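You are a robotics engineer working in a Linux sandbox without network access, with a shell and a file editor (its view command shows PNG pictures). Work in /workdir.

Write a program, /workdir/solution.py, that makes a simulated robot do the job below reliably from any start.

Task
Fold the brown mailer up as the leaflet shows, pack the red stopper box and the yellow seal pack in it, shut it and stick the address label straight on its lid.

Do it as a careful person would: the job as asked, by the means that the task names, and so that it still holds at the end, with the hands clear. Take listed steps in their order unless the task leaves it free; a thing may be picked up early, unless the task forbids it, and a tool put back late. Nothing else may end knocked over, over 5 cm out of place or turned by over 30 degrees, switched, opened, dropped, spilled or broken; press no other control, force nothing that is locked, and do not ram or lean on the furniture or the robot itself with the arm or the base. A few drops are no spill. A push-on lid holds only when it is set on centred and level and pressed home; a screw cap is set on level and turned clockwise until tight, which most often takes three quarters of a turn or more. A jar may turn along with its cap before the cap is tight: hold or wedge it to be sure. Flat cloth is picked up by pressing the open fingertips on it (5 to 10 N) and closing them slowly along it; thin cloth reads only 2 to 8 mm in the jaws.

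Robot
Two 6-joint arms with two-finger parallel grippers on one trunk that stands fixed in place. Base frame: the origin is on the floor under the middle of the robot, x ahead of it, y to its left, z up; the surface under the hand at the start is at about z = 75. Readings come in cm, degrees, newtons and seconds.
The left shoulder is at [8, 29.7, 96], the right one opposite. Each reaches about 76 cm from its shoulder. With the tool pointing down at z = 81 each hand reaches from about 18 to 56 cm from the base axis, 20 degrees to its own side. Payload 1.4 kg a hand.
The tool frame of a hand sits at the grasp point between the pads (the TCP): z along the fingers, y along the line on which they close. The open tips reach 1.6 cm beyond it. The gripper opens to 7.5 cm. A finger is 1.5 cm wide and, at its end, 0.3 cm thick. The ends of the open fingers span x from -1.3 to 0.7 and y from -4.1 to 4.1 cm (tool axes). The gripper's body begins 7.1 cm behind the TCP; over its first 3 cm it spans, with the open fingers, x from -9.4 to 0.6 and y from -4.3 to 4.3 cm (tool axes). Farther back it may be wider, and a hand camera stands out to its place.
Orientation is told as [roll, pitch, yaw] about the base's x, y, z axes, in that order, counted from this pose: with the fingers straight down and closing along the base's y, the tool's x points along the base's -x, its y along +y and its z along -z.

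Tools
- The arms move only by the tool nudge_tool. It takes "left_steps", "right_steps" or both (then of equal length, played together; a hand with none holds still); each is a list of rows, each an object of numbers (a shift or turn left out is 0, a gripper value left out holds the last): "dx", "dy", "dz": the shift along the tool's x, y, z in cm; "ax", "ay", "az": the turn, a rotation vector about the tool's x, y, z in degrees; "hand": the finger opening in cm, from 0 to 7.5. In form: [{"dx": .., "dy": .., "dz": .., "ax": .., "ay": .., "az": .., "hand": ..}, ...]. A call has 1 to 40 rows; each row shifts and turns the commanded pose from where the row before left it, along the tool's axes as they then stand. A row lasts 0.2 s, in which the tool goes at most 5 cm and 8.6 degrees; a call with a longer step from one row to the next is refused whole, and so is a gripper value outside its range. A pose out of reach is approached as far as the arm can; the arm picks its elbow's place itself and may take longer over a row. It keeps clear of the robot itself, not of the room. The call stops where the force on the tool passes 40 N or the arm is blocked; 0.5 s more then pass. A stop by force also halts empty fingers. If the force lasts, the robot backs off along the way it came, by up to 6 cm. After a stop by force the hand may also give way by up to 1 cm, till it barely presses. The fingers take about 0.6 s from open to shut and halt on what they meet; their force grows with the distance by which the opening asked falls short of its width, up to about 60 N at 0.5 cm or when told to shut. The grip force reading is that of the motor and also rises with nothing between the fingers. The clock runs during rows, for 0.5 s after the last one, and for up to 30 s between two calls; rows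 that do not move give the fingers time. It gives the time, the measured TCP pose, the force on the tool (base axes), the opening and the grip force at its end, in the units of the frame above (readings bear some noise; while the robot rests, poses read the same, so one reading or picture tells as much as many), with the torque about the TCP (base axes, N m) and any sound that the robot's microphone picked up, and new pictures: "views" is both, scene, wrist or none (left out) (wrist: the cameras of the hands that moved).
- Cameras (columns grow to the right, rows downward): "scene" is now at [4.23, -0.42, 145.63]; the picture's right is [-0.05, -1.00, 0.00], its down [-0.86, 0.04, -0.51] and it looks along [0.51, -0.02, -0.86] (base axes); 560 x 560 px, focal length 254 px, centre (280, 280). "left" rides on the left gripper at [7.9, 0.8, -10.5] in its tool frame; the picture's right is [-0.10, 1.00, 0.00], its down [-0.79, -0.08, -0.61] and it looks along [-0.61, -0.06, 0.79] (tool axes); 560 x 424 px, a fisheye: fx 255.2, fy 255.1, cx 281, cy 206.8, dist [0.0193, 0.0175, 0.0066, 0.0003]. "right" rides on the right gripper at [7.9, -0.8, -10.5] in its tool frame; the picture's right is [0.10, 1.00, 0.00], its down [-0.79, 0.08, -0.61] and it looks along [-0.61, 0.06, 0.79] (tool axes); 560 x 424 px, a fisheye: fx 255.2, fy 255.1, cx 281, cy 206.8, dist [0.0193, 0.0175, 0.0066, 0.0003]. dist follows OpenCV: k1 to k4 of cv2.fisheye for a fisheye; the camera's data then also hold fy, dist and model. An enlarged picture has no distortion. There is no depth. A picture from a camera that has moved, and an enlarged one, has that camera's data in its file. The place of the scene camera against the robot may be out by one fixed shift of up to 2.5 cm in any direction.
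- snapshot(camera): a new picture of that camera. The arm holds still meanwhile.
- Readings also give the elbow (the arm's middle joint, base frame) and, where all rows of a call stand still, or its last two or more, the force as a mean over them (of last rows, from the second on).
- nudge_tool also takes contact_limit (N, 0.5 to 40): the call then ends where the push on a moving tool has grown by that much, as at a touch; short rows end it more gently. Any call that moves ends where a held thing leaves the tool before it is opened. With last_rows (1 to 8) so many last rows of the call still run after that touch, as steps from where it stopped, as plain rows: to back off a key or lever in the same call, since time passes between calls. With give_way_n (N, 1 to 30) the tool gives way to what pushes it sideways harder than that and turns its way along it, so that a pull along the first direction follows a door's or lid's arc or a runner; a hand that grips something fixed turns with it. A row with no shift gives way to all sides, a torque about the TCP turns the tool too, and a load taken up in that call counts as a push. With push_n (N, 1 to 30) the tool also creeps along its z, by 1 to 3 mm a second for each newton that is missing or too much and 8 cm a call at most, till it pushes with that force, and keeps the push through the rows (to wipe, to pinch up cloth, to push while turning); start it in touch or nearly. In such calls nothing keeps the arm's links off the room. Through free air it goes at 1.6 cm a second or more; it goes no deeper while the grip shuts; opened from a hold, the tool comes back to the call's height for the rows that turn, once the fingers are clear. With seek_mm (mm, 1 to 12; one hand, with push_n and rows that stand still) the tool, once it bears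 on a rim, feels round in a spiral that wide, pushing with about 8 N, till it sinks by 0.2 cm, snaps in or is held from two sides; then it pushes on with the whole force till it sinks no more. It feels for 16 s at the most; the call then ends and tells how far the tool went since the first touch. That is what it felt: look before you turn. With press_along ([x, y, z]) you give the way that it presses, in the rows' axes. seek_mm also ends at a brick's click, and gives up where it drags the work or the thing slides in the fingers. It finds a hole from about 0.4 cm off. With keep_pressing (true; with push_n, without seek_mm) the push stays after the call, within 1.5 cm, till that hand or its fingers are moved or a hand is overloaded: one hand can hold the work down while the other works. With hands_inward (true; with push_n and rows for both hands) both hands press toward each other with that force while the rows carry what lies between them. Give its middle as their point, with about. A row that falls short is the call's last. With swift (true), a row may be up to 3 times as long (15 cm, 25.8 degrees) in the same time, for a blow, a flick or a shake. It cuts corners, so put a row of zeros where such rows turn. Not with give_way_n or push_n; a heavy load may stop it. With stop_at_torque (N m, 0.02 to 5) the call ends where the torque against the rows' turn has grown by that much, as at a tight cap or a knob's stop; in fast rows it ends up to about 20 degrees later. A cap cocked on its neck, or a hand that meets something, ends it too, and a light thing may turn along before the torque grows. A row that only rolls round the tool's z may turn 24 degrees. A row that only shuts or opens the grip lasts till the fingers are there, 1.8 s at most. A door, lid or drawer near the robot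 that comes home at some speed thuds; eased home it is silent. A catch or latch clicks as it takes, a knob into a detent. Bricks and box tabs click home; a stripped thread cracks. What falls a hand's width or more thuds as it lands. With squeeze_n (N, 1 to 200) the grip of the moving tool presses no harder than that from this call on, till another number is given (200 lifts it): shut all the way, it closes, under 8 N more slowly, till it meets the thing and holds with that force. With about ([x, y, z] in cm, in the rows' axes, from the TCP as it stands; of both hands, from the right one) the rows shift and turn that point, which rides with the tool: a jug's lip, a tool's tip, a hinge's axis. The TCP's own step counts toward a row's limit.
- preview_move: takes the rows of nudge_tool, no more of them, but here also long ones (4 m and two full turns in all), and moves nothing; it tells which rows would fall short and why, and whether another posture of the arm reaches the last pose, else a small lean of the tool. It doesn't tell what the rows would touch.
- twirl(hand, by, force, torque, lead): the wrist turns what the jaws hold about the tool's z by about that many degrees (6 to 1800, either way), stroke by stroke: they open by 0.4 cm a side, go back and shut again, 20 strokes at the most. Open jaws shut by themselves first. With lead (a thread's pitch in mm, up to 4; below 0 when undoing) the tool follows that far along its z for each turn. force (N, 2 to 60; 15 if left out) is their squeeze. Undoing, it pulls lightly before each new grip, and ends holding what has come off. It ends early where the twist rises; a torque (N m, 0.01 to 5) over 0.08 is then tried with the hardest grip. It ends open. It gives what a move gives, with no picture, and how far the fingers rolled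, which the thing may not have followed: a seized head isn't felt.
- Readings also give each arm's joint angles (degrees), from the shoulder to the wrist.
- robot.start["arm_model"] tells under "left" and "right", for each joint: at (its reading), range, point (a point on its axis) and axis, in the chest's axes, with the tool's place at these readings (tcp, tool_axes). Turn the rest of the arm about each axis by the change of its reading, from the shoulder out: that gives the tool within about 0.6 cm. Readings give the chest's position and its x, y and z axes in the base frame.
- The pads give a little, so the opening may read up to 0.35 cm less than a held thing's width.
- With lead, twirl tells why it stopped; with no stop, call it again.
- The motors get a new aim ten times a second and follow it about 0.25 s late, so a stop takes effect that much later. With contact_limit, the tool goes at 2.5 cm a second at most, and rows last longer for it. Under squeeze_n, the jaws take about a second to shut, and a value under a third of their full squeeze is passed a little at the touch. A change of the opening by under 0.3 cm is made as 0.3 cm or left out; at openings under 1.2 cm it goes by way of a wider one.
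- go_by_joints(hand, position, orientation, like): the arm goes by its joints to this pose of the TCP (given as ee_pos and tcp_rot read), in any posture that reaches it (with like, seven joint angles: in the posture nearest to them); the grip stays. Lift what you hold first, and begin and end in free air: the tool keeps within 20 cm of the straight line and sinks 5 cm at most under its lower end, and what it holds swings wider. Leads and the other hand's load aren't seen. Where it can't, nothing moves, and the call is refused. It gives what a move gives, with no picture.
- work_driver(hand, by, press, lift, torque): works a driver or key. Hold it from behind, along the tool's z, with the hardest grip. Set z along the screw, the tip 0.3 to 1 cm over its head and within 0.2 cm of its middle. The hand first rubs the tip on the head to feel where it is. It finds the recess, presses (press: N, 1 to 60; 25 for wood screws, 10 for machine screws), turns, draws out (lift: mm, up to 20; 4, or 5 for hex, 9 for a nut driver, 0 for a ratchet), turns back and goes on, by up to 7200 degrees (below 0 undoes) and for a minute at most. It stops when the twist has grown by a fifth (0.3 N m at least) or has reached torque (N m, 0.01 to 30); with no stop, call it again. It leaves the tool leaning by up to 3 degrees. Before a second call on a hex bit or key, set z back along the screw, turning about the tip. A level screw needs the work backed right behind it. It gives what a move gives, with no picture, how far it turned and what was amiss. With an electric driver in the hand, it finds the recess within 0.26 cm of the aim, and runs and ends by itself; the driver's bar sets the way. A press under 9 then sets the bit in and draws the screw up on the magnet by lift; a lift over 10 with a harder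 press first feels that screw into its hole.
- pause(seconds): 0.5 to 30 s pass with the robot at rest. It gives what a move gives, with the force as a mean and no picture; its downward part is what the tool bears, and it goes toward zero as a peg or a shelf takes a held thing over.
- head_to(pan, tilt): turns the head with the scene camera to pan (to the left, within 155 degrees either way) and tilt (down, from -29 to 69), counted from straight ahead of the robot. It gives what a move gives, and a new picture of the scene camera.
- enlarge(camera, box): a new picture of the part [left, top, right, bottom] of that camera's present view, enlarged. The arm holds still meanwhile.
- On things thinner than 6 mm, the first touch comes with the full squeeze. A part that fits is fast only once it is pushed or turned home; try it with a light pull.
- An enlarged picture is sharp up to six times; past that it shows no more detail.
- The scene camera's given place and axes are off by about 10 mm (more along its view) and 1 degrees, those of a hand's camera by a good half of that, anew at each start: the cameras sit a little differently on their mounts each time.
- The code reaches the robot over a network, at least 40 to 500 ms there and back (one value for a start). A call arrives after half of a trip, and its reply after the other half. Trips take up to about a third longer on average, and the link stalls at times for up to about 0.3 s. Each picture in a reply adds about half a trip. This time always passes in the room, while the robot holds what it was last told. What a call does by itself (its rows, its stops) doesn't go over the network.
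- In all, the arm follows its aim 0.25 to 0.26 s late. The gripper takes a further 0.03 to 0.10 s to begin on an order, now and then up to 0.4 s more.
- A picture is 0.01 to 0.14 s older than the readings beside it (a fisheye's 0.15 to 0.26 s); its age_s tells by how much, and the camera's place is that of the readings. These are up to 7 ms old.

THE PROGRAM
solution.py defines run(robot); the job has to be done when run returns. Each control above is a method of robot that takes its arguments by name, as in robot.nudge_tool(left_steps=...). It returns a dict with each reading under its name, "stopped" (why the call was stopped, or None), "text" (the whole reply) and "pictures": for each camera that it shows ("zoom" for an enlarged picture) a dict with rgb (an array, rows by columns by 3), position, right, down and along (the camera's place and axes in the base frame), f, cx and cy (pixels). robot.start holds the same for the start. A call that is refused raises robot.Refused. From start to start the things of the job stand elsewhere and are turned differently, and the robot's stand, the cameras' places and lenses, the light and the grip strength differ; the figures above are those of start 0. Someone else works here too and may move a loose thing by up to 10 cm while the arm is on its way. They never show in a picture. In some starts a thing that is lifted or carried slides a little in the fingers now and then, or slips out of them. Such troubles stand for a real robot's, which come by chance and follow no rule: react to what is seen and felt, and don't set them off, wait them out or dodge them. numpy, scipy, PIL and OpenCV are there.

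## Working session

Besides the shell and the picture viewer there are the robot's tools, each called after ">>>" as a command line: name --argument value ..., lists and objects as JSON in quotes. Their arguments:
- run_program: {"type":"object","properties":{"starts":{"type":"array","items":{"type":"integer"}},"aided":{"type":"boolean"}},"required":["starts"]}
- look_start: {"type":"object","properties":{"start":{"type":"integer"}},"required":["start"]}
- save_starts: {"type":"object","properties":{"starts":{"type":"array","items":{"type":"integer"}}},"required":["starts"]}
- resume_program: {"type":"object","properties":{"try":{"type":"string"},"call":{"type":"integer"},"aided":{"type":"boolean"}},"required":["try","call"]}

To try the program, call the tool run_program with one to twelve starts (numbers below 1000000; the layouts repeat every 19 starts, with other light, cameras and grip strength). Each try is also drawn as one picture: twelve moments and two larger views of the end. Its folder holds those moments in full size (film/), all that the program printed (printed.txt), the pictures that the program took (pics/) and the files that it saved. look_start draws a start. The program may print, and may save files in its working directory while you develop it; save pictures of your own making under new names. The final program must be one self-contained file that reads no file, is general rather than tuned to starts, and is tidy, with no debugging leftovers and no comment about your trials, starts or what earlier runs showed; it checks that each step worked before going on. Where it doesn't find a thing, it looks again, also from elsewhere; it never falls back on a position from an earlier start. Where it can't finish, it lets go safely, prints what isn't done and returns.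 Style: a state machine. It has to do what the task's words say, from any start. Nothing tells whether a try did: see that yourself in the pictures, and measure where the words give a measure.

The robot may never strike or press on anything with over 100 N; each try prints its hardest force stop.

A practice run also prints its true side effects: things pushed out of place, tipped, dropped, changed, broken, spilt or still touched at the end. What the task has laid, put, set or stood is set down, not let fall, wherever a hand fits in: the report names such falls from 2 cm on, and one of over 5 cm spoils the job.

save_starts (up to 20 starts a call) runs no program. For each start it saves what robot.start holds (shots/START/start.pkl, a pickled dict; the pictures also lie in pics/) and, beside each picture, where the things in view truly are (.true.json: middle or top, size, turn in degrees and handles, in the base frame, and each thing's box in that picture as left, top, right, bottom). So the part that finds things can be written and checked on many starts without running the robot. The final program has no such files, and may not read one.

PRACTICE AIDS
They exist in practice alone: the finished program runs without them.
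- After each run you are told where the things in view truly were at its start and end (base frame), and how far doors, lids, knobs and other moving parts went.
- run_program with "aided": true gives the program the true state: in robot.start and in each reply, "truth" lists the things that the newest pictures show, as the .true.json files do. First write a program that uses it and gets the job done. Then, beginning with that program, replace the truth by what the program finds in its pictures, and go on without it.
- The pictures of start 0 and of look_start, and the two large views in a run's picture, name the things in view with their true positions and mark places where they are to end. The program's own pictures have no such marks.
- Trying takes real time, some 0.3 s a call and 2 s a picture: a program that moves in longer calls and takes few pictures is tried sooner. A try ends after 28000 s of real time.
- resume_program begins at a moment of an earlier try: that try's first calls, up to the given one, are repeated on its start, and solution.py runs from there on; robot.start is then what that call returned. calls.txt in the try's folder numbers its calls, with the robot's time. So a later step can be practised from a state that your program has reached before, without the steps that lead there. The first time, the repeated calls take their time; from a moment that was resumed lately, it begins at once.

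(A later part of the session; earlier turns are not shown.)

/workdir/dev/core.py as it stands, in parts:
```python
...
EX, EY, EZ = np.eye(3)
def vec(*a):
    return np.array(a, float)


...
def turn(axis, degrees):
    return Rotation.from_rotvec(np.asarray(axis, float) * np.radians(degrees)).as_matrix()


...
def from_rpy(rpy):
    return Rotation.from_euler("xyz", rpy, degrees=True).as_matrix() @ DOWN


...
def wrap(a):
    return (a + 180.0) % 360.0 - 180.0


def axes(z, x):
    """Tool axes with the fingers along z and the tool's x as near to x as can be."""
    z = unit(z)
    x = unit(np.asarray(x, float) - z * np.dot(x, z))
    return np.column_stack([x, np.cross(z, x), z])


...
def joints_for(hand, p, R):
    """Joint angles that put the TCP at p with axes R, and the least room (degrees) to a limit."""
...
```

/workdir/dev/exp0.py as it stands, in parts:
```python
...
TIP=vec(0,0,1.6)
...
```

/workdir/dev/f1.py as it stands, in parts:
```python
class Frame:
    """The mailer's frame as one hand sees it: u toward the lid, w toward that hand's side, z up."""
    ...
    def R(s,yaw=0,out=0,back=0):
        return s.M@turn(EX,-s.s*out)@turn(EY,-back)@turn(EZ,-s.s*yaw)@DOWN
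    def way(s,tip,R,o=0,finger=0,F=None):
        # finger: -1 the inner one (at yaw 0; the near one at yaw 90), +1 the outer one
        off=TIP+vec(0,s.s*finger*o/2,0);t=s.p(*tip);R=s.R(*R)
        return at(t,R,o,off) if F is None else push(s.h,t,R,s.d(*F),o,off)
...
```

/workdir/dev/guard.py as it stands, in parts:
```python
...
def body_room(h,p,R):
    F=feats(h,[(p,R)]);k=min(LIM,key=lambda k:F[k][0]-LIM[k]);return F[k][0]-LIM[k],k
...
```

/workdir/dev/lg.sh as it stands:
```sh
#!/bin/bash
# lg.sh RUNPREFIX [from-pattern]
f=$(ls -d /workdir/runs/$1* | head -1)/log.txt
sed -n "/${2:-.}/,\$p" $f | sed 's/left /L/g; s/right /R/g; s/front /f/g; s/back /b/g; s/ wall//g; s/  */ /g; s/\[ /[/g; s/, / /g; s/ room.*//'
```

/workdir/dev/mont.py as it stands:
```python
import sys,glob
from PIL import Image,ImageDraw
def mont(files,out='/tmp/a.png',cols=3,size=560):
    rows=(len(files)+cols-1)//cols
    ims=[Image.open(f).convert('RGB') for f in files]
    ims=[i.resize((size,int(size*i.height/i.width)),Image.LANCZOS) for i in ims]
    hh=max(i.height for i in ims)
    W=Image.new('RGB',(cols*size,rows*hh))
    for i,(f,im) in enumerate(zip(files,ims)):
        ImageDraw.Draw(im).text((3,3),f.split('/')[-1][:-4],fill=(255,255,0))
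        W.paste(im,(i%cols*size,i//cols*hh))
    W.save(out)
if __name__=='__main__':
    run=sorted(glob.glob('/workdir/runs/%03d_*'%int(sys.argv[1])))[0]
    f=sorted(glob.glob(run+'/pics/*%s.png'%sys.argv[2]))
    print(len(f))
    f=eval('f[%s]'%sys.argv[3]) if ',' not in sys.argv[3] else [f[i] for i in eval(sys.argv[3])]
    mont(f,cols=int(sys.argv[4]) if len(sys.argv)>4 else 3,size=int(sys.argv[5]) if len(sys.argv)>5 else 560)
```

```bash
cd /workdir/dev; ./lg.sh 020_start28 'stage 4' | cut -c1-170; echo; ./lg.sh 020_start9 'stage 1' | cut -c1-150 | head -40
```

```text
== stage 4
28 Rt 61.6 at [30.27 -26.87 93.05] err [0.27 0.13 0.05] [0.1 0. 0. ] F [-1.2 0.8 -1.2] o 0.0
29 Lt 63.4 at [45.41 10.13 79.55] err [0.03 -0.22 0.43] [-0.1 -0.1 -0.1] F [0.5 -0.2 1.6] o 4.0
30 Lt 64.4 at [45.41 10.07 79.47] err [0.03 -0.28 0.35] [-0.3 -0.2 0.1] F [0.6 -1.1 -0.2] o 0.2
31 Lt 67.8 at [41.19 9.43 81.57] err [1.85 -1.36 2.41] [-3.9 -4.5 1.2] F [-0.3 -0.5 10.7] o 0.2
 T 32 M [35.0 0.9 75.1] -90.0 0; Lbear 93; Llid wing 1; bwall 43; Rbear 90
33 Rt 70.7 at [41.55 -8.44 81.31] err [0.09 0.14 0.4 ] [-0.1 -0.4 -0.1] F [0.8 -0.1 1.3] o 4.0
34 Rt 71.9 at [41.47 -8.65 81.28] err [0.01 -0.07 0.37] [-0.6 -0.2 0.4] F [0.0 -0.9 0.7] o 0.2
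35 Rt 73.0 at [41.53 -8.73 81.22] err [-0.33 0.13 1.51] [0.6 0.7 0.3] F [-2.9 -2.9 5.7] o 0.2
36 Lt 74.8 at [41.36 9.48 81.69] err [0.16 0.04 0.15] [-0.1 -0.2 0.4] F [0.1 0.9 -0.9] o 3.0
37 Lt 77.0 at [33.67 19.1 89.72] err [0.13 -0.04 -0.03] [0. 0.3 -0. ] F [-2.8 -0.2 -1.5] o 3.0
 T 38 M [35.0 0.9 75.1] -90.0 0; Rbear 90; bwall 43; Lbear 90
39 Rt 80.3 at [37.2 -8.82 79.45] err [2.17 1.17 1.68] [2.7 -4.7 -0.9] F [2.1 2.3 3.8] o 0.2
 T 40 M [34.9 0.9 75.2] -90.0 0; Rbear 90; bwall 87; Llid wing 1
== stage 5
41 Lt 82.7 at [33.84 28.81 84.48] err [0.04 -0.04 0.34] [0.4 -0. 0. ] F [0.3 0.1 0.5] o 0.0
42 Rt 84.3 at [36.99 -9.75 79.19] err [1.96 0.79 1.71] [1.1 -5. -1. ] F [1.2 -1.2 5.5] o 0.2
43 Lt 86.3 at [33.78 24.71 78.92] err [-0.02 0.46 -0.22] [0.6 0. 0.4] F [-0.2 1.6 0.7] o 0.0
44 Rt 87.9 at [36.77 -9.03 79.43] err [1.74 0.96 1.66] [3.2 -4.6 -0.8] F [1.0 -1.2 3.5] o 0.2
 T 45 M [34.5 0.7 75.3] -90.0 1; Rbear 90; Linner 5; Router 1; Lwall top 6; bwall 87; Louter 11; Rfear 1
46 Lt 92.3 at [33.62 13.03 84.68] err [0.16 0.2 0.13] [0.3 -0.4 0.1] F [-0.5 1.8 0.9] o 6.68
 T 47 M [34.5 0.4 75.2] -90.0 0; Rbear 90; Lwall top 8; Linner 6; Louter 90; Lbear 90; Llid wing 1; bwall 87
48 Lt 94.2 at [33.18 9.18 83.9 ] err [0.06 0.4 0.04] [0.4 -0.3 0.5] F [-1.3 2.8 1.0] o 6.68
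 T 49 M [34.1 0.1 75.2] -88.0 0; Lwall top 51; Rbear 93; Linner 11; Louter 90; Lbear 94; Llid wing 1; bwall 87
50 Lt 95.6 at [33.3 8.09 82.99] err [-0.19 0.62 -0.23] [0.3 1.2 1.5] F [-0.2 3.8 2.0] o 6.1
 T 51 M [34.1 0.1 75.2] -88.0 0; Lwall top 83; Rbear 93; Linner 11; Louter 87; Lbear 90; Llid wing 3; bwall 87
52 Lt 97.2 at [34.03 8.68 81.13] err [0.09 2.3 -0.58] [2.8 1.2 6.6] F [-2.9 9.2 1.1] o 5.12
 T 53 M [35.0 -0.3 75.2] -93.0 0; Rbear 91; Lwall top 72; Louter 88; Linner 76; Lbear 89; Router 1; bwall 87; Llid wing 23
54 Lt 99.1 at [34.33 8.81 80.4 ] err [0.23 0.91 1.01] [2.7 -1.8 2.6] F [-4.9 1.9 8.8] o 3.32
 T 55 M [36.0 0.2 75.2] -99.0 0; Rbear 85; Linner 76; Louter 88; Lwall top 81; Lbear 89; bwall 87; Llid wing 63
56 Lt 100.1 at [34.6 9.55 80.2 ] err [1.34 -0.68 1.59] [-0.4 -4.3 0.8] F [-5.6 2.0 9.1] o 3.28
57 Lt 100.9 at [34.58 9.6 80.1 ] err [2.81 -2.08 2.6 ] [-3.5 -7.7 0.7] F [-3.8 -0.4 12.4] o 3.28
 T 58 M [36.0 0.2 75.1] -99.0 0; Rbear 85; Louter 89; Linner 83; Lwall top 84; Lbear 90; bwall 87; Llid wing 59
== stage 6
59 Rt 103.2 at [36.84 -10.17 87.21] err [0.07 -0.2 -0.2 ] [-0.3 0.3 -0.4] F [0.9 -0.4 -1.6] o 3.0
60 Rt 106.8 at [30.68 -27.2 84.16] err [0.14 0.04 0.02] [-0.2 0.1 -0.1] F [-0.3 0.5 0.2] o 0.0
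61 Lt 108.2 at [35.57 10.97 79.41] err [3.72 -1.21 2.15] [-2.3 -8.4 1.9] F [-0.3 1.1 5.5] o 3.22
62 Rt 109.5 at [30.66 -26.89 81.52] err [0. 0. 0.] [0. 0. 0.] F [-1.4 -0.6 1.7] o 0.0
63 Lt 110.9 at [35.16 9.97 79.52] err [3.39 -1.71 2.02] [-3.5 -8.2 0.8] F [1.5 0.1 6.1] o 3.2
 T 64 M [35.3 1.0 76.8] -104.0 8; Louter 89; Linner 87; Lwall top 82; Lbear 89; Lfear 1; Llid wing 68; bwall 83
65 Rt 115.4 at [32.45 -11.48 84.6 ] err [-0.33 -0.06 0. ] [-0.1 0.5 -0.1] F [-2.3 -1.3 0.2] o 6.7
 T 66 M [35.3 1.0 76.7] -104.0 8; Louter 89; Linner 87; Lwall top 81; Lbear 89; Rbear 85; Lfear 1; Rfear 1
67 Rt 117.4 at [32.92 -7.2 84.18] err [-0.36 0.11 0.06] [-0.3 0.6 -0.2] F [-1.4 -0.2 -0.3] o 6.7
 T 68 M [35.3 1.0 76.7] -105.0 8; Louter 89; Linner 87; Lwall top 81; Rbear 85; Lbear 89; Lfear 1; Rfear 1
69 Rt 118.8 at [33.43 -5.7 83.57] err [-0.4 0.21 0.06] [0.3 0.7 -0.1] F [-0.7 -1.2 0.3] o 6.1
 T 70 M [35.3 1.0 76.7] -104.0 8; Louter 89; Linner 88; Lwall top 81; Rbear 89; Lbear 89; Lfear 1; bwall 83; Rfear 1
71 Rt 120.1 at [34.12 -4.55 82.08] err [-0.22 0.24 0.17] [0.7 0.8 0.2] F [-2.8 -1.7 0.1] o 5.2
 T 72 M [35.4 0.9 76.6] -104.0 8; Louter 89; Linner 88; Lwall top 81; Rbear 104; Lbear 89; Lfear 1; bwall 83; Rfear 1; Llid wing 66
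73 Rt 122.1 at [33.9 -5.88 79.61] err [-0.34 0.41 0.06] [0.4 0.9 0.2] F [0.4 0.7 0.2] o 1.58
 T 74 M [35.5 0.8 76.4] -104.0 7; Louter 89; Linner 88; Lwall top 80; Rbear 112; Lbear 89; Lfear 1; bwall 83; Rfear 1
75 Rt 123.0 at [32.76 -8.33 78.64] err [-0.29 0.44 -0.01] [0.2 0.8 0.7] F [1.7 1.9 0.7] o 0.08
76 Rt 123.8 at [32.34 -8.93 78.3 ] err [0.79 1.31 0.8 ] [2.2 -1.8 0.7] F [-2.2 -0.1 5.3] o 0.06
 T 77 M [35.3 0.9 75.6] -104.0 4; Louter 89; Linner 89; Lwall top 80; Rbear 88; Lbear 89; Lfear 1; Rfear 1; Llid wing 56
78 Rt 126.2 at [32.22 -8.97 85.82] err [-0.12 -0.04 -0.48] [-0.3 0.5 0.1] F [0.2 -0.3 -1.4] o 2.96
79 Lt 128.2 at [34.43 10.62 86.97] err [-0.43 0.41 -0.45] [1.2 0.8 0. ] F [0.5 -1.6 -1.3] o 3.24
 T 80 M [35.2 2.0 81.7] -107.0 2; Linner 83; Louter 89; Rbear 88; Lwall top 74; Lbear 89; Lfear 1; Rfear 1; Rlid wing -2

== stage 1
28 Lt 61.6 at [30.25 26.79 93.19] err [0.25 -0.21 0.19] [-0. 0.1 0.1] F [0.7 -0.9 -0.6] o 0.0
29 Rt 63.5 at [47.17 -8.6 79.37] err [0.13 0.04 0.25] [0.4 0.1 0.2] F [0.0 0.3 0.7] o 4.0
30 Rt 64.5 at [47.16 -8.59 79.38] err [0.12 0.05 0.26] [0.2 0. 0.2] F [-0.2 -0.3 1.6] o 0.2
 T 31 M [35.9 0.0 75.2] -85.0 0; Rbear 89; Lbear 85
32 Rt 66.2 at [52.53 -7.43 79.49] err [-0.31 0.15 0.37] [0.1 0.3 0.9] F [3.0 2.3 0.5] o 0.2
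 T 33 M [41.7 2.1 75.2] -89.0 0; Rbear 89; bwall -1; Lbear 85
34 Rt 68.3 at [52.36 -7.66 87.01] err [-0.17 -0.23 -0.48] [-0.2 0.5 0.2] F [-2.1 -0.5 -1.8] o 3.0
35 Rt 71.2 at [30.11 -27.26 93.12] err [0.11 -0.26 0.12] [-0.3 -0.2 -0. ] F [2.9 0.3 0.8] o 0.0
 T 36 M [41.7 2.1 75.2] -89.0 0; Lbear 85
== stage 2
37 Lt 75.1 at [46.06 3.76 78.34] err [-0.11 0.03 0.34] [-0. -0.4 0.1] F [0.4 -0.2 0.6] o 0.0
38 Lt 78.6 at [46.1 3.91 76.77] err [2.19 -2.6 5.16] [-6.9 -4. 0.6] F [1.9 -1.5 15.5] o 0.0
39 Rt 82.6 at [28.75 -1.42 78.35] err [0.01 0.16 0.25] [0.3 0. -0.3] F [0.2 -0.1 0.0] o 3.5
40 Rt 86.4 at [30.47 -1.72 77.02] err [-2.91 -0.69 -0.59] [-1.8 5.8 0.8] F [-6.4 -0.7 2.9] o 3.54
41 Rt 88.8 at [35.89 -0.91 81.48] err [-0.18 -0.12 0.18] [0.1 -0.1 0.1] F [-3.3 -2.1 -0.3] o 3.5
 T 42 M [41.7 2.1 75.1] -89.0 0; Lbear 85; Rbear 89
43 Rt 91.0 at [26.8 -1.43 77.86] err [-0.06 0.09 0.22] [0.5 0.2 0.2] F [-0.5 1.5 1.1] o 0.0
 T 44 M [41.7 2.1 75.1] -89.0 0; Lbear 85; Rbear 89
45 Rt 97.9 at [38.54 -2.2 76.51] err [1.33 0.95 2.62] [1.6 -4.1 -0.2] F [-3.5 -0.6 11.2] o 0.0
 T 46 M [41.7 2.1 75.1] -89.0 0; Lbear 85; Rbear 89
47 Rt 102.1 at [33.68 -9.59 89.34] err [0.06 -0.17 -0.19] [-0.3 -0.1 -0.1] F [1.3 1.4 -0.4] o 0.0
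 T 48 M [41.7 2.1 75.1] -89.0 0; Lbear 85; Rbear 89
49 Lt 104.9 at [45.97 3.92 88.36] err [-0.12 0.02 -0.41] [-0.2 0.7 0. ] F [-0.5 0.7 -1.2] o 0.0
50 Lt 107.9 at [30.08 26.9 92.98] err [0.08 -0.1 -0.02] [0. 0.6 -0.4] F [2.0 0.4 0.3] o 0.0
 T 51 M [41.7 2.1 75.1] -89.0 0; Rbear 89
== stage 3
52 Rt 109.9 at [35.7 -4.75 80.23] err [0.18 -0.04 0.29] [0. -0.2 0.1] F [-0.3 0.3 0.5] o 4.52
53 Rt 112.5 at [35.57 -4.76 80.03] err [0.05 -0.05 0.09] [0.2 -0.1 0.2] F [0.4 0.0 -0.4] o 0.0
54 Rt 114.0 at [34.71 -5.59 79.16] err [0.03 0.01 0.27] [0.4 -0. 0.1] F [0.3 -0.1 -0.6] o 0.0
55 Lt 118.0 at [32.58 16.47 80.53] err [0.13 0.03 0.29] [0.1 -0.2 0.2] F [0.0 1.2 1.3] o 0.0
56 Lt 122.8 at [35.61 9.55 80.5 ] err [-0.16 0.05 0.26] [-0.1 0.1 -0.1] F [-0.8 0.8 0.0] o 3.98
 T 57 M [41.7 2.1 75.1] -89.0 0; Lbear 85; Rbear 89
58 Lt 124.4 at [35.4 9.17 80.27] err [-0.08 -0.02 0.03] [0.1 0. -0.2] F [1.8 -0.8 -0.5] o 2.22
59 Lt 125.7 at [34.68 10.02 79.53] err [0.06 0.06 0.21] [-0.1 -0.2 0.1] F [-1.8 0.0 -0.8] o 0.0
 T 60 M [41.7 2.1 75.1] -89.0 0; Lbear 85; Rbear 89
61 Rt 128.1 at [34.57 -5.86 85.88] err [-0.14 -0.26 -0.26] [-0.2 0.3 0. ] F [-0.7 0.8 -0.5] o 5.04
62 Rt 130.2 at [32.99 -12.72 80.38] err [0.04 -0.16 0.14] [-0. 0.1 0. ] F [-2.5 -2.1 -0.1] o 0.4
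63 Rt 135.0 at [35.98 -5.79 80.36] err [-0.05 -0.29 0.12] [0.1 0.1 0.1] F [-1.7 -1.1 -0.4] o 3.98
 T 64 M [41.7 2.1 75.1] -89.0 0; Rbear 89; Lbear 85
```

```bash
cd /workdir/dev; sed -i "s|'/workdir/runs/%03d_\*'%int(sys.argv\[1\])|'/workdir/runs/%s*'%sys.argv[1]|" mont.py; python mont.py 020_start28 zoom '-15:' 5 330
```

```text
25
```

View /tmp/a.png

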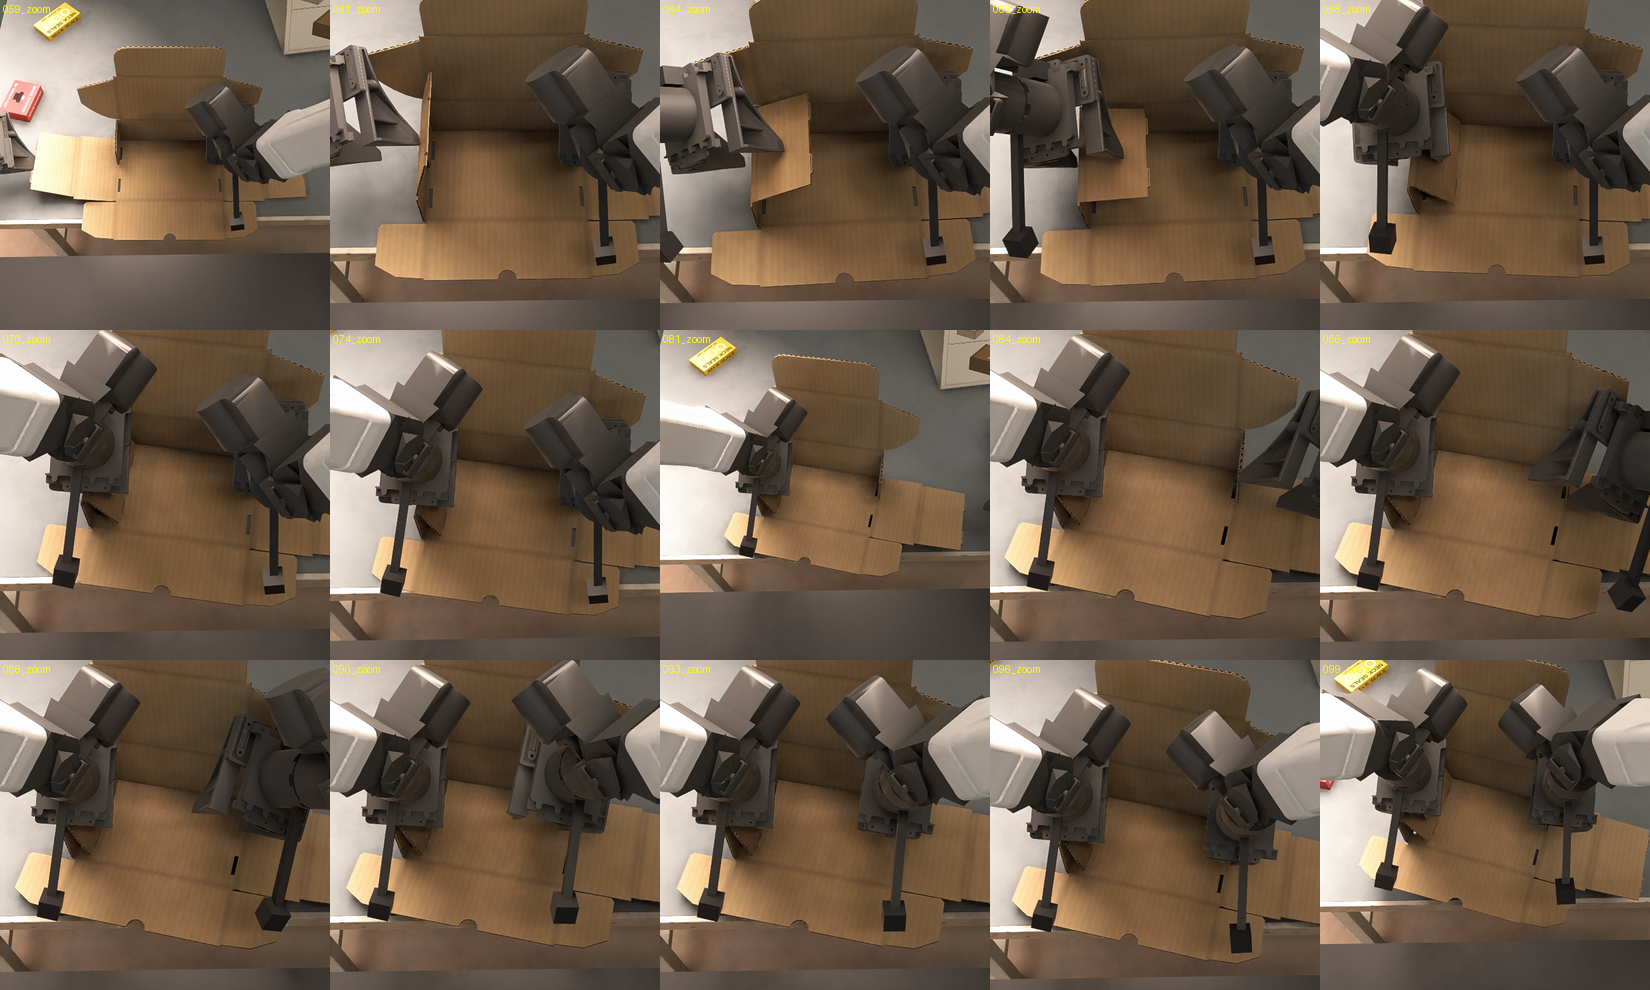

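```bash
cd /workdir/dev; cat > rd.py <<'E'
# rd.py RUN calls... : tips of both fingers in the blank's frame
import sys,glob,pickle
from core import *
L=pickle.load(open(glob.glob('/workdir/runs/%s*/log.pkl'%sys.argv[1])[0],'rb'))
np.set_printoptions(precision=2,suppress=True)
def box(i):
    for j in range(i,-1,-1):
        for t in L[j][2].get('truth',[]):
            if t['name']=='brown mailer': return vec(*t['centre'][:2],75),turn(EZ,t['yaw']+90)
for a in sys.argv[2:]:
    i=int(a[1:])-1;h={'l':'left','r':'right'}[a[0]];r=L[i][2];o,M=box(i)
    p=np.array(r[h+'_ee_pos']);R=from_rpy(r[h+'_tcp_rot']);w=r[h+'_opening']/2
    print(a,'tips',*[M.T@(p+R@vec(0,k*w,1.6)-o) for k in (-1,1)],'z',M.T@R[:,2],'y',M.T@R[:,1],'F',r[h+'_ft_force'],r[h+'_grasp_force'],[v for k,v in r.items() if 'sound' in k or 'hear' in k])
E
python rd.py 020_start9 r39 r40 r41 r43 r45 l5 l6 l7 r17 r18 r19; python mont.py 020_start9 zoom '8:12' 4 400
```

```text
r39 tips [-11.03  -2.98   2.08] [-14.49  -2.83   1.55] z [ 0.16  0.24 -0.96] y [-0.99  0.04 -0.15] F [0.2, -0.1, 0.0] 0.1 []
r40 tips [-9.26 -3.34  0.8 ] [-12.74  -3.18   0.18] z [ 0.18  0.23 -0.96] y [-0.98  0.05 -0.18] F [-6.4, -0.7, 2.9] 2.8 []
r41 tips [-4.11 -2.43  4.96] [-7.6  -2.54  4.91] z [ 0.    0.26 -0.96] y [-1.   -0.03 -0.01] F [-3.3, -2.1, -0.3] 0.1 []
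r43 tips [-14.37  -2.9    1.42] [-14.37  -2.9    1.42] z [ 0.37  0.23 -0.9 ] y [-0.93  0.09 -0.36] F [-0.5, 1.5, 1.1] 46.4 []
r45 tips [-2.38 -3.97  0.18] [-2.38 -3.97  0.18] z [ 0.53  0.17 -0.83] y [-0.85  0.11 -0.52] F [-3.5, -0.6, 11.2] 46.5 []
l5 tips [8.54 8.9  2.49] [ 8.53 16.32  1.58] z [ 0.07 -0.12 -0.99] y [-0.    0.99 -0.12] F [0.2, -0.3, 0.4] 0.1 []
l6 tips [8.28 7.11 1.19] [ 8.25 14.53  0.09] z [ 0.06 -0.15 -0.99] y [-0.    0.99 -0.15] F [-2.5, 4.3, 2.9] 1.2 []
l7 tips [8.18 5.9  1.6 ] [ 8.15 13.09  3.73] z [ 0.05  0.28 -0.96] y [-0.    0.96  0.28] F [-5.5, 6.3, 1.6] 0.9 []
r17 tips [  8.51 -16.15   1.58] [ 8.49 -8.71  2.53] z [ 0.08  0.13 -0.99] y [-0.    0.99  0.13] F [-2.6, -2.2, 1.4] 0.0 []
r18 tips [  8.15 -14.87   0.09] [ 8.14 -7.44  1.13] z [ 0.06  0.14 -0.99] y [-0.    0.99  0.14] F [1.5, -4.1, 3.9] 0.1 []
r19 tips [  8.25 -13.64   4.02] [ 8.22 -6.51  1.72] z [ 0.06 -0.31 -0.95] y [-0.    0.95 -0.31] F [-5.1, -8.0, 2.0] 0.3 []
22
```

View /tmp/a.png

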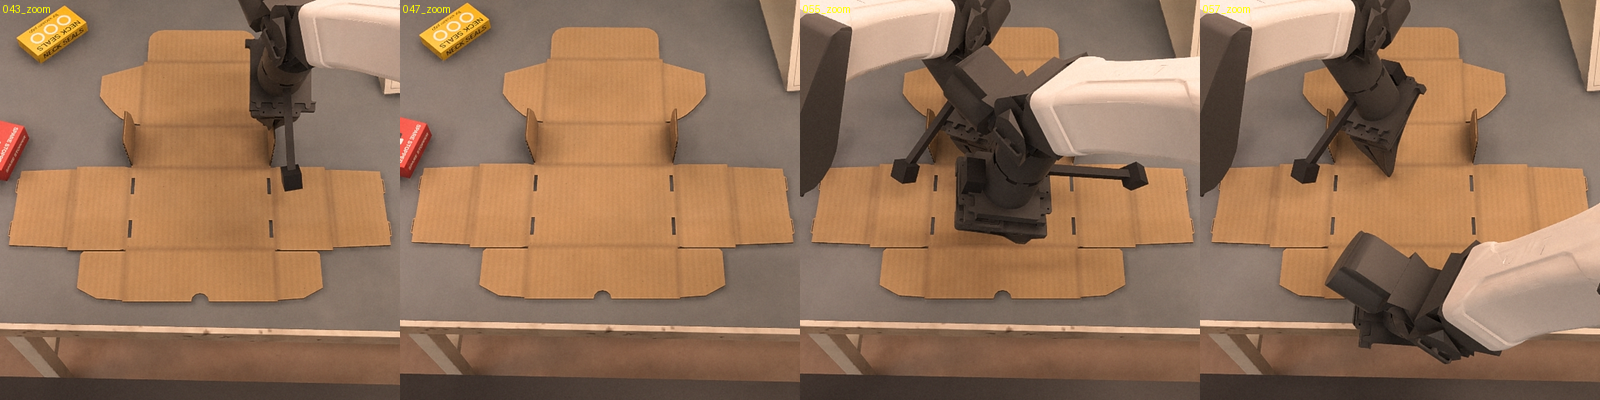

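```bash
cd /workdir/dev; cat > /tmp/c.py <<'E'
import sys;sys.path.insert(0,'/workdir/dev')
from core import *
exec(open('exp0.py').read());exec(open('f1.py').read())
np.set_printoptions(precision=2,suppress=True)
def C(h,c,tip,R,o,fi):
    f=Frame(h,vec(*c,75),np.eye(3));off=TIP+vec(0,f.s*fi*o/2,0);out=[]
    for F in np.eye(3):
        p,R1,_=f.way(tip,R,o,fi,F);out.append((p+R1@off-f.p(*tip))*vec(1,f.s,1))
    print(h,c,tip,R,np.array(out).ravel())
C('right',(42,2),(-13.15,3,0),(90,14,9),3.5,-1)
C('right',(42,2),(-13.15,3,0),(90,0,9),3.5,-1)
C('right',(36,0),(8.5,15.1,0),(0,7,4),7.5,1)
C('left',(36,0),(8.5,15.1,0),(0,7,4),7.5,1)
C('left',(36,0),(-.5,10,3),(0,0,30),3,1)
E
python /tmp/c.py
```

```text
right (42, 2) (-13.15, 3, 0) (90, 14, 9) [ 0.68 -0.21  0.19 -0.21  0.81 -0.2   0.18 -0.21  0.22]
right (42, 2) (-13.15, 3, 0) (90, 0, 9) [ 0.62 -0.18  0.12 -0.18  0.82 -0.05  0.12 -0.06  0.21]
right (36, 0) (8.5, 15.1, 0) (0, 7, 4) [ 0.89 -0.11  0.13 -0.12  0.62 -0.04  0.12 -0.04  0.25]
left (36, 0) (8.5, 15.1, 0) (0, 7, 4) [ 0.89 -0.11  0.13 -0.12  0.62 -0.04  0.12 -0.04  0.25]
left (36, 0) (-0.5, 10, 3) (0, 0, 30) [ 0.65 -0.2   0.31 -0.21  0.73 -0.16  0.3  -0.17  0.27]
```

```bash
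cd /workdir; ls runs | tr '\n' ' '; ls runs/001_*/pics runs/002_*/pics 2>/dev/null | head -40 | tr '\n' ' '; python - <<'E'
import json,glob
f=sorted(glob.glob('/workdir/shots/9/pics/*scene.true.json'))[0]
t=json.load(open(f));t=t if type(t)==list else t.get('things',t)
for x in t:
    if 'mailer' not in x['name'] or 'inside' in x['name']: print(x)
E
```

```text
002_start16 003_start16 004_start16 005_start16 006_start16 008_start16 008_start35 008_start54 008_start73 009_start16 009_start35 009_start54 010_start16 010_start35 011_start16 011_start35 013_start14 013_start33 013_start52 015_start28 015_start47 015_start66 015_start9 016_start28 016_start9 017_start9 018_start28 018_start47 018_start9 019_start28 019_start9 020_start28 020_start9 runs/002_start16/pics: 000_left.json 000_left.png 000_right.json 000_right.png 000_scene.json 000_scene.png 003_scene.json 003_scene.png 004_zoom.json 004_zoom.png 005_scene.json 005_scene.png 006_zoom.json 006_zoom.png 007_zoom.json 007_zoom.png 008_zoom.json 008_zoom.png 009_zoom.json 009_zoom.png 010_zoom.json 010_zoom.png {'name': 'red stopper box', 'centre': [49.5, 30.2, 76.4], 'size': [7.5, 5.6, 2.8], 'yaw': 166.0, 'tilt': 0, 'foot_top_z': [75.0, 77.8], 'box': [163, 256, 187, 278]}
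{'name': 'brown mailer inside', 'top': [36.3, 0.0, 75.3], 'size': [15.2, 9.6], 'yaw': -85.0}
{'name': 'yellow seal pack', 'centre': [71.4, 25.8, 75.9], 'size': [9.5, 5.2, 1.8], 'yaw': 138.0, 'tilt': 0, 'foot_top_z': [75.0, 76.8], 'box': [178, 211, 204, 233]}
{'name': 'address label', 'centre': [41.0, -39.5, 82.5], 'size': [6.0, 8.5, 0.0], 'yaw': -91.0, 'tilt': 0, 'foot_top_z': [82.4, 82.6], 'box': [359, 245, 383, 266]}
```

```bash
cd /workdir/dev; python mont.py 002_start16 zoom '0:6' 3 520; ls ../runs/00[3-6]*/pics/*.png | wc -l
```

```text
6
72
```

View /tmp/a.png

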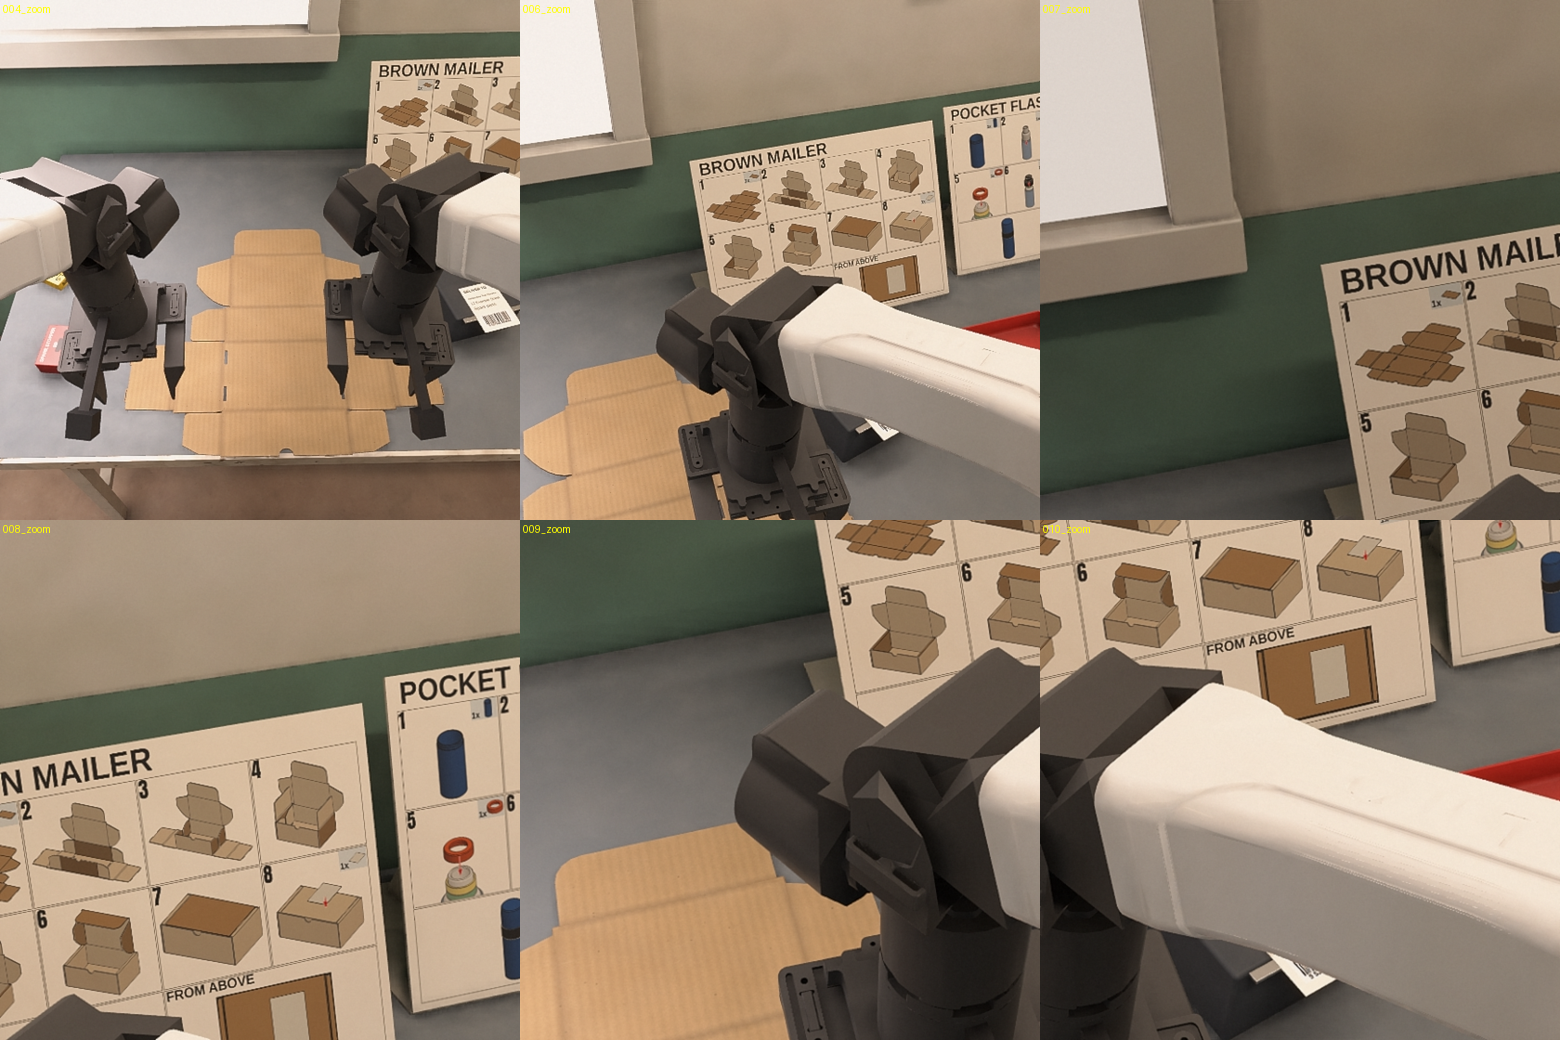

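```bash
cd /workdir/dev; cat top.py | head -30; cat > lay.py <<'E'
import json,glob,numpy as np
def layouts():
    out={}
    for s in range(19):
        T={}
        for f in glob.glob('/workdir/shots/%d/pics/*.true.json'%s):
            t=json.load(open(f));t=t if type(t)==list else t.get('things',t)
            for x in t: T[x['name']]=x
        out[s]=T
    return out
E
cat > /tmp/c.py <<'E'
import sys;sys.path.insert(0,'/workdir/dev')
from core import *;from lay import *;from guard import body_room
for s,T in layouts().items():
    g=lambda n:'%5.1f %5.1f %4d'%(*T[n]['centre'][:2],wrap(T[n]['yaw']+(90 if n[0] in 'ab' else 0))) if n in T else ' '*16
    line='%2d M %s | R %s | Y %s | L %s |'%(s,g('brown mailer'),g('red stopper box'),g('yellow seal pack'),g('address label'))
    if 'address label' in T:
        t=T['address label'];L=vec(*t['centre']);d=turn(EZ,t['yaw']+90)@EX
        for az,gp in ((0,L-4.25*d),(45,L-4.25*d-3*np.cross(EZ,d)),(90,L-2.5*d-3*np.cross(EZ,d))):
            for k in (1,-1):
                z=turn(EZ,az)@d;lat=np.cross(EZ,z);R=axes(z*np.cos(.1)-EZ*np.sin(.1),k*lat)
                line+=' %4.0f'%min(min(joints_for('right',p,R)[1],body_room('right',p,R)[0]*5) for p in (gp,gp-2.5*z))
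    print(line)
E
python /tmp/c.py
```

```text
import pickle,json,glob,sys
from sim import *
def outline(c,a):
    M=turn(EZ,a)[:2,:2];return [np.array(o)@M.T+c for o in [rect(-6.15,6.15,-9.83,9.83)]+[p[3] for p in P.values()]]
ims=[];K=3.3
for s in range(19):
    st=pickle.load(open('../shots/%d/start.pkl'%s,'rb'));c=st['pictures']['scene']
    X,Y=np.meshgrid(100-np.arange(int(95*K))/K,62-np.arange(int(122*K))/K,indexing='ij');d=np.stack([X,Y,X*0+75],-1)-c['position']
    im=cv2.remap(c['rgb'],(c['cx']+c['f']*(d@c['right'])/(d@c['along'])).astype('f'),(c['cy']+c['f']*(d@c['down'])/(d@c['along'])).astype('f'),1)
    px=lambda o:np.int32([((62-y)*K,(100-x)*K) for x,y in o])
    t=json.load(open('../shots/%d/pics/000_scene.true.json'%s));t=t if isinstance(t,list) else t['things']
    for x in t:
        if x['name']=='brown mailer':
            for o in outline(vec(*x['centre'][:2]),x['yaw']+90): cv2.polylines(im,[px(o)],True,(255,255,0))
        elif x['name'] in('red stopper box','yellow seal pack','address label'):
            a,b=x['size'][:2];cv2.polylines(im,[px(np.array(rect(-a/2,a/2,-b/2,b/2))@turn(EZ,x['yaw'])[:2,:2].T+x['centre'][:2])],True,(0,255,255))
    cv2.drawMarker(im,tuple(map(int,px([(38,0)])[0])),(0,0,255));cv2.putText(im,str(s),(5,20),0,.7,(255,0,0),2);ims.append(im)
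ims.append(ims[0]*0)
cv2.imwrite('/tmp/a.png',np.vstack([np.hstack(ims[i:i+5]) for i in range(0,20,5)])[:,:,::-1])
 0 M  40.1   8.4  -18 | R  49.1  37.3  -15 | Y  61.6  29.8 -156 | L  45.8 -37.6   24 |   -4  -31  -52  -22 -119  -71
 1 M  42.8  10.3   32 | R  39.3  44.2  102 | Y  56.3  44.5  173 | L  57.1 -29.1  -24 |  -15    0   -7  -21    4  -56
 2 M  41.4   2.8  -19 | R  23.8  29.3  -47 | Y  39.1  32.8  -15 | L  33.8 -35.4   30 |  -25  -40  -25  -11  -60  -43
 3 M  44.3   1.6 -112 | R  55.6  21.3 -169 | Y  39.7  36.7   28 | L  55.5 -36.0  -22 |  -23  -12    1  -18  -43  -20
 4 M  43.2   5.2   -7 | R  40.1  37.0  -24 | Y  55.2  39.0   68 | L  57.6 -19.5  -35 |   11   16  -17  -16   21    1
 5 M  26.0  -8.1  -18 | R  47.2  12.9  -14 | Y  35.5  28.3 -163 | L  40.5 -40.8   17 |  -26  -42  -34  -15  -77  -60
 6 M  38.5   2.6    5 | R  20.7  21.5   98 | Y  52.5  33.0   44 | L  51.2 -23.1  -11 |  -33  -16  -12  -33  -21  -13
 7 M  35.5  -0.3  -20 | R  31.4  26.4  -50 | Y  64.3  23.8   73 | L  50.8 -41.9    8 |  -11  -29  -32  -14 -145  -84
 8 M  43.3  -5.8   47 | R  46.4  30.1  -48 | Y  63.4  29.9 -147 | L  45.5 -36.3   11 |  -28  -54  -10   -5  -79  -59
 9 M  35.9  -0.1    5 | R  49.5  30.2  166 | Y  71.4  25.8  138 | L  41.0 -39.5   -1 |  -48  -76    5  -12  -58  -37
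10 M  37.4  -9.9    8 | R  47.5  13.5  151 | Y  43.4  25.2    5 | L  46.9 -43.0  -25 |  -46  -36   -6  -24  -52  -23
11 M  33.3  12.1   -6 | R  69.1  27.0 -125 | Y  51.8  33.5   13 | L  38.4 -38.3   23 |  -22  -42  -32  -15  -60  -60
12 M  43.9  -4.7 -129 | R  39.8  24.2  167 | Y  62.0  17.2  -81 | L  50.8 -35.2    9 |  -22  -37    4  -54 -114  -59
13 M  26.3  -0.2    6 | R  43.3  37.6  179 | Y  24.1  38.3  120 | L  48.8 -22.5  -10 |  -41  -21  -17  -41  -17   -8
14 M  29.6  -0.4   -7 | R  35.9  31.1  163 | Y  49.7  22.2  112 | L  53.0 -27.5   -6 |  -32  -23    5  -17  -50  -29
15 M  39.4  16.7   29 | R  24.4  46.2  148 | Y  50.8  46.7  -82 | L  36.4 -29.4   -5 | -152  -86  -15  -42  -20   -7
16 M  43.1  -3.4    0 | R  47.7  32.6   -5 | Y  66.2  35.9  152 | L  50.5 -35.8   14 |  -16  -35  -17  -16 -128  -66
17 M  41.4  -2.8    9 | R  53.2  23.1 -175 | Y  75.7  12.2  -44 | L  59.4 -33.2  -17 |  -14   -5    9   -8  -81  -38
18 M  41.5  -6.9   11 | R  58.0  17.6 -168 | Y  47.1  26.1  -67 | L  41.7 -41.3  -15 |  -62  -67    2  -36  -56  -26
```

```bash
cd /workdir/dev; cat > /tmp/c.py <<'E'
import sys;sys.path.insert(0,'/workdir/dev')
from core import *;from lay import *;from guard import body_room
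AZ=(-90,-60,-45,-30,0,30,45,60,90)
print('   ',*['%6d'%a for a in AZ])
for s,T in layouts().items():
    t=T['address label'];L=vec(*t['centre']);d=turn(EZ,t['yaw']+90)@EX;line='%2d '%s
    for az in AZ:
        z=turn(EZ,az)@d;lat=np.cross(EZ,z);gp=L-d*(4.25 if abs(az)<70 else 2.5)-np.cross(EZ,d)*3*np.sign(az)*(abs(az)>40)
        out=[]
        for k in (1,-1):
            ok=[p for p in range(0,70,5) for R in [axes(z*np.cos(np.radians(p))-EZ*np.sin(np.radians(p)),k*lat)] if all(joints_for('right',q,R)[1]>4 and body_room('right',q,R)[0]>.5 for q in (gp,gp-2.5*z))]
            out.append('%2d'%ok[0] if ok else '--')
        line+='  '+'/'.join(out)
    print(line)
E
python /tmp/c.py
```

```text
       -90    -60    -45    -30      0     30     45     60     90
 0   --/10  30/20  35/25  25/30  10/--  10/--  30/--  55/--  --/--
 1   --/--  --/--  --/30  --/ 0  15/10  20/20  15/20   5/15  10/--
 2   --/30  --/55  --/60  55/60  40/--  35/--  30/--  40/--  55/50
 3   --/--  --/35  --/10  10/ 5  20/15  15/20  10/15   5/10  30/--
 4   --/--  --/--  --/--  --/--   5/ 0  15/10  20/20  15/20   5/10
 5   --/10  --/20  50/40  35/45  20/--  10/--  30/--  45/--  65/--
 6   --/--  --/35  --/10  --/ 5  25/15  20/25  15/25   5/--  15/--
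 7   --/10  15/10  25/15  25/25  15/20   5/--  15/--  45/--  --/--
 8   --/15  --/10  30/15  30/25  20/30   5/--  10/--  30/--  65/--
 9   --/20  --/10  --/15  45/25  25/45  10/--  10/--  20/--  50/--
10   --/60  --/15  --/10  --/10  30/25  20/25  15/--   5/--  35/--
11   --/10  55/30  55/50  40/50  25/--  10/--  30/--  45/--  60/--
12   --/20  --/ 5  20/10  25/20  20/25   5/--  10/--  25/--  --/--
13   --/--  --/35  --/10  --/ 5  25/20  25/25  15/25  10/--  15/--
14   --/--  --/15  --/ 5  15/ 5  25/20  15/25  10/15   5/--  40/--
15   --/35  --/15  --/25  --/25  60/55  35/60  35/--  30/--  25/15
16   --/10  --/10  25/15  25/25  15/25   5/--  15/--  40/--  --/--
17   --/--  --/--  --/ 5  10/ 0  20/15  15/15   5/15   0/ 5  --/--
18   --/35  --/10  --/ 5  --/20  40/40  20/--  10/--  10/--  40/--
```

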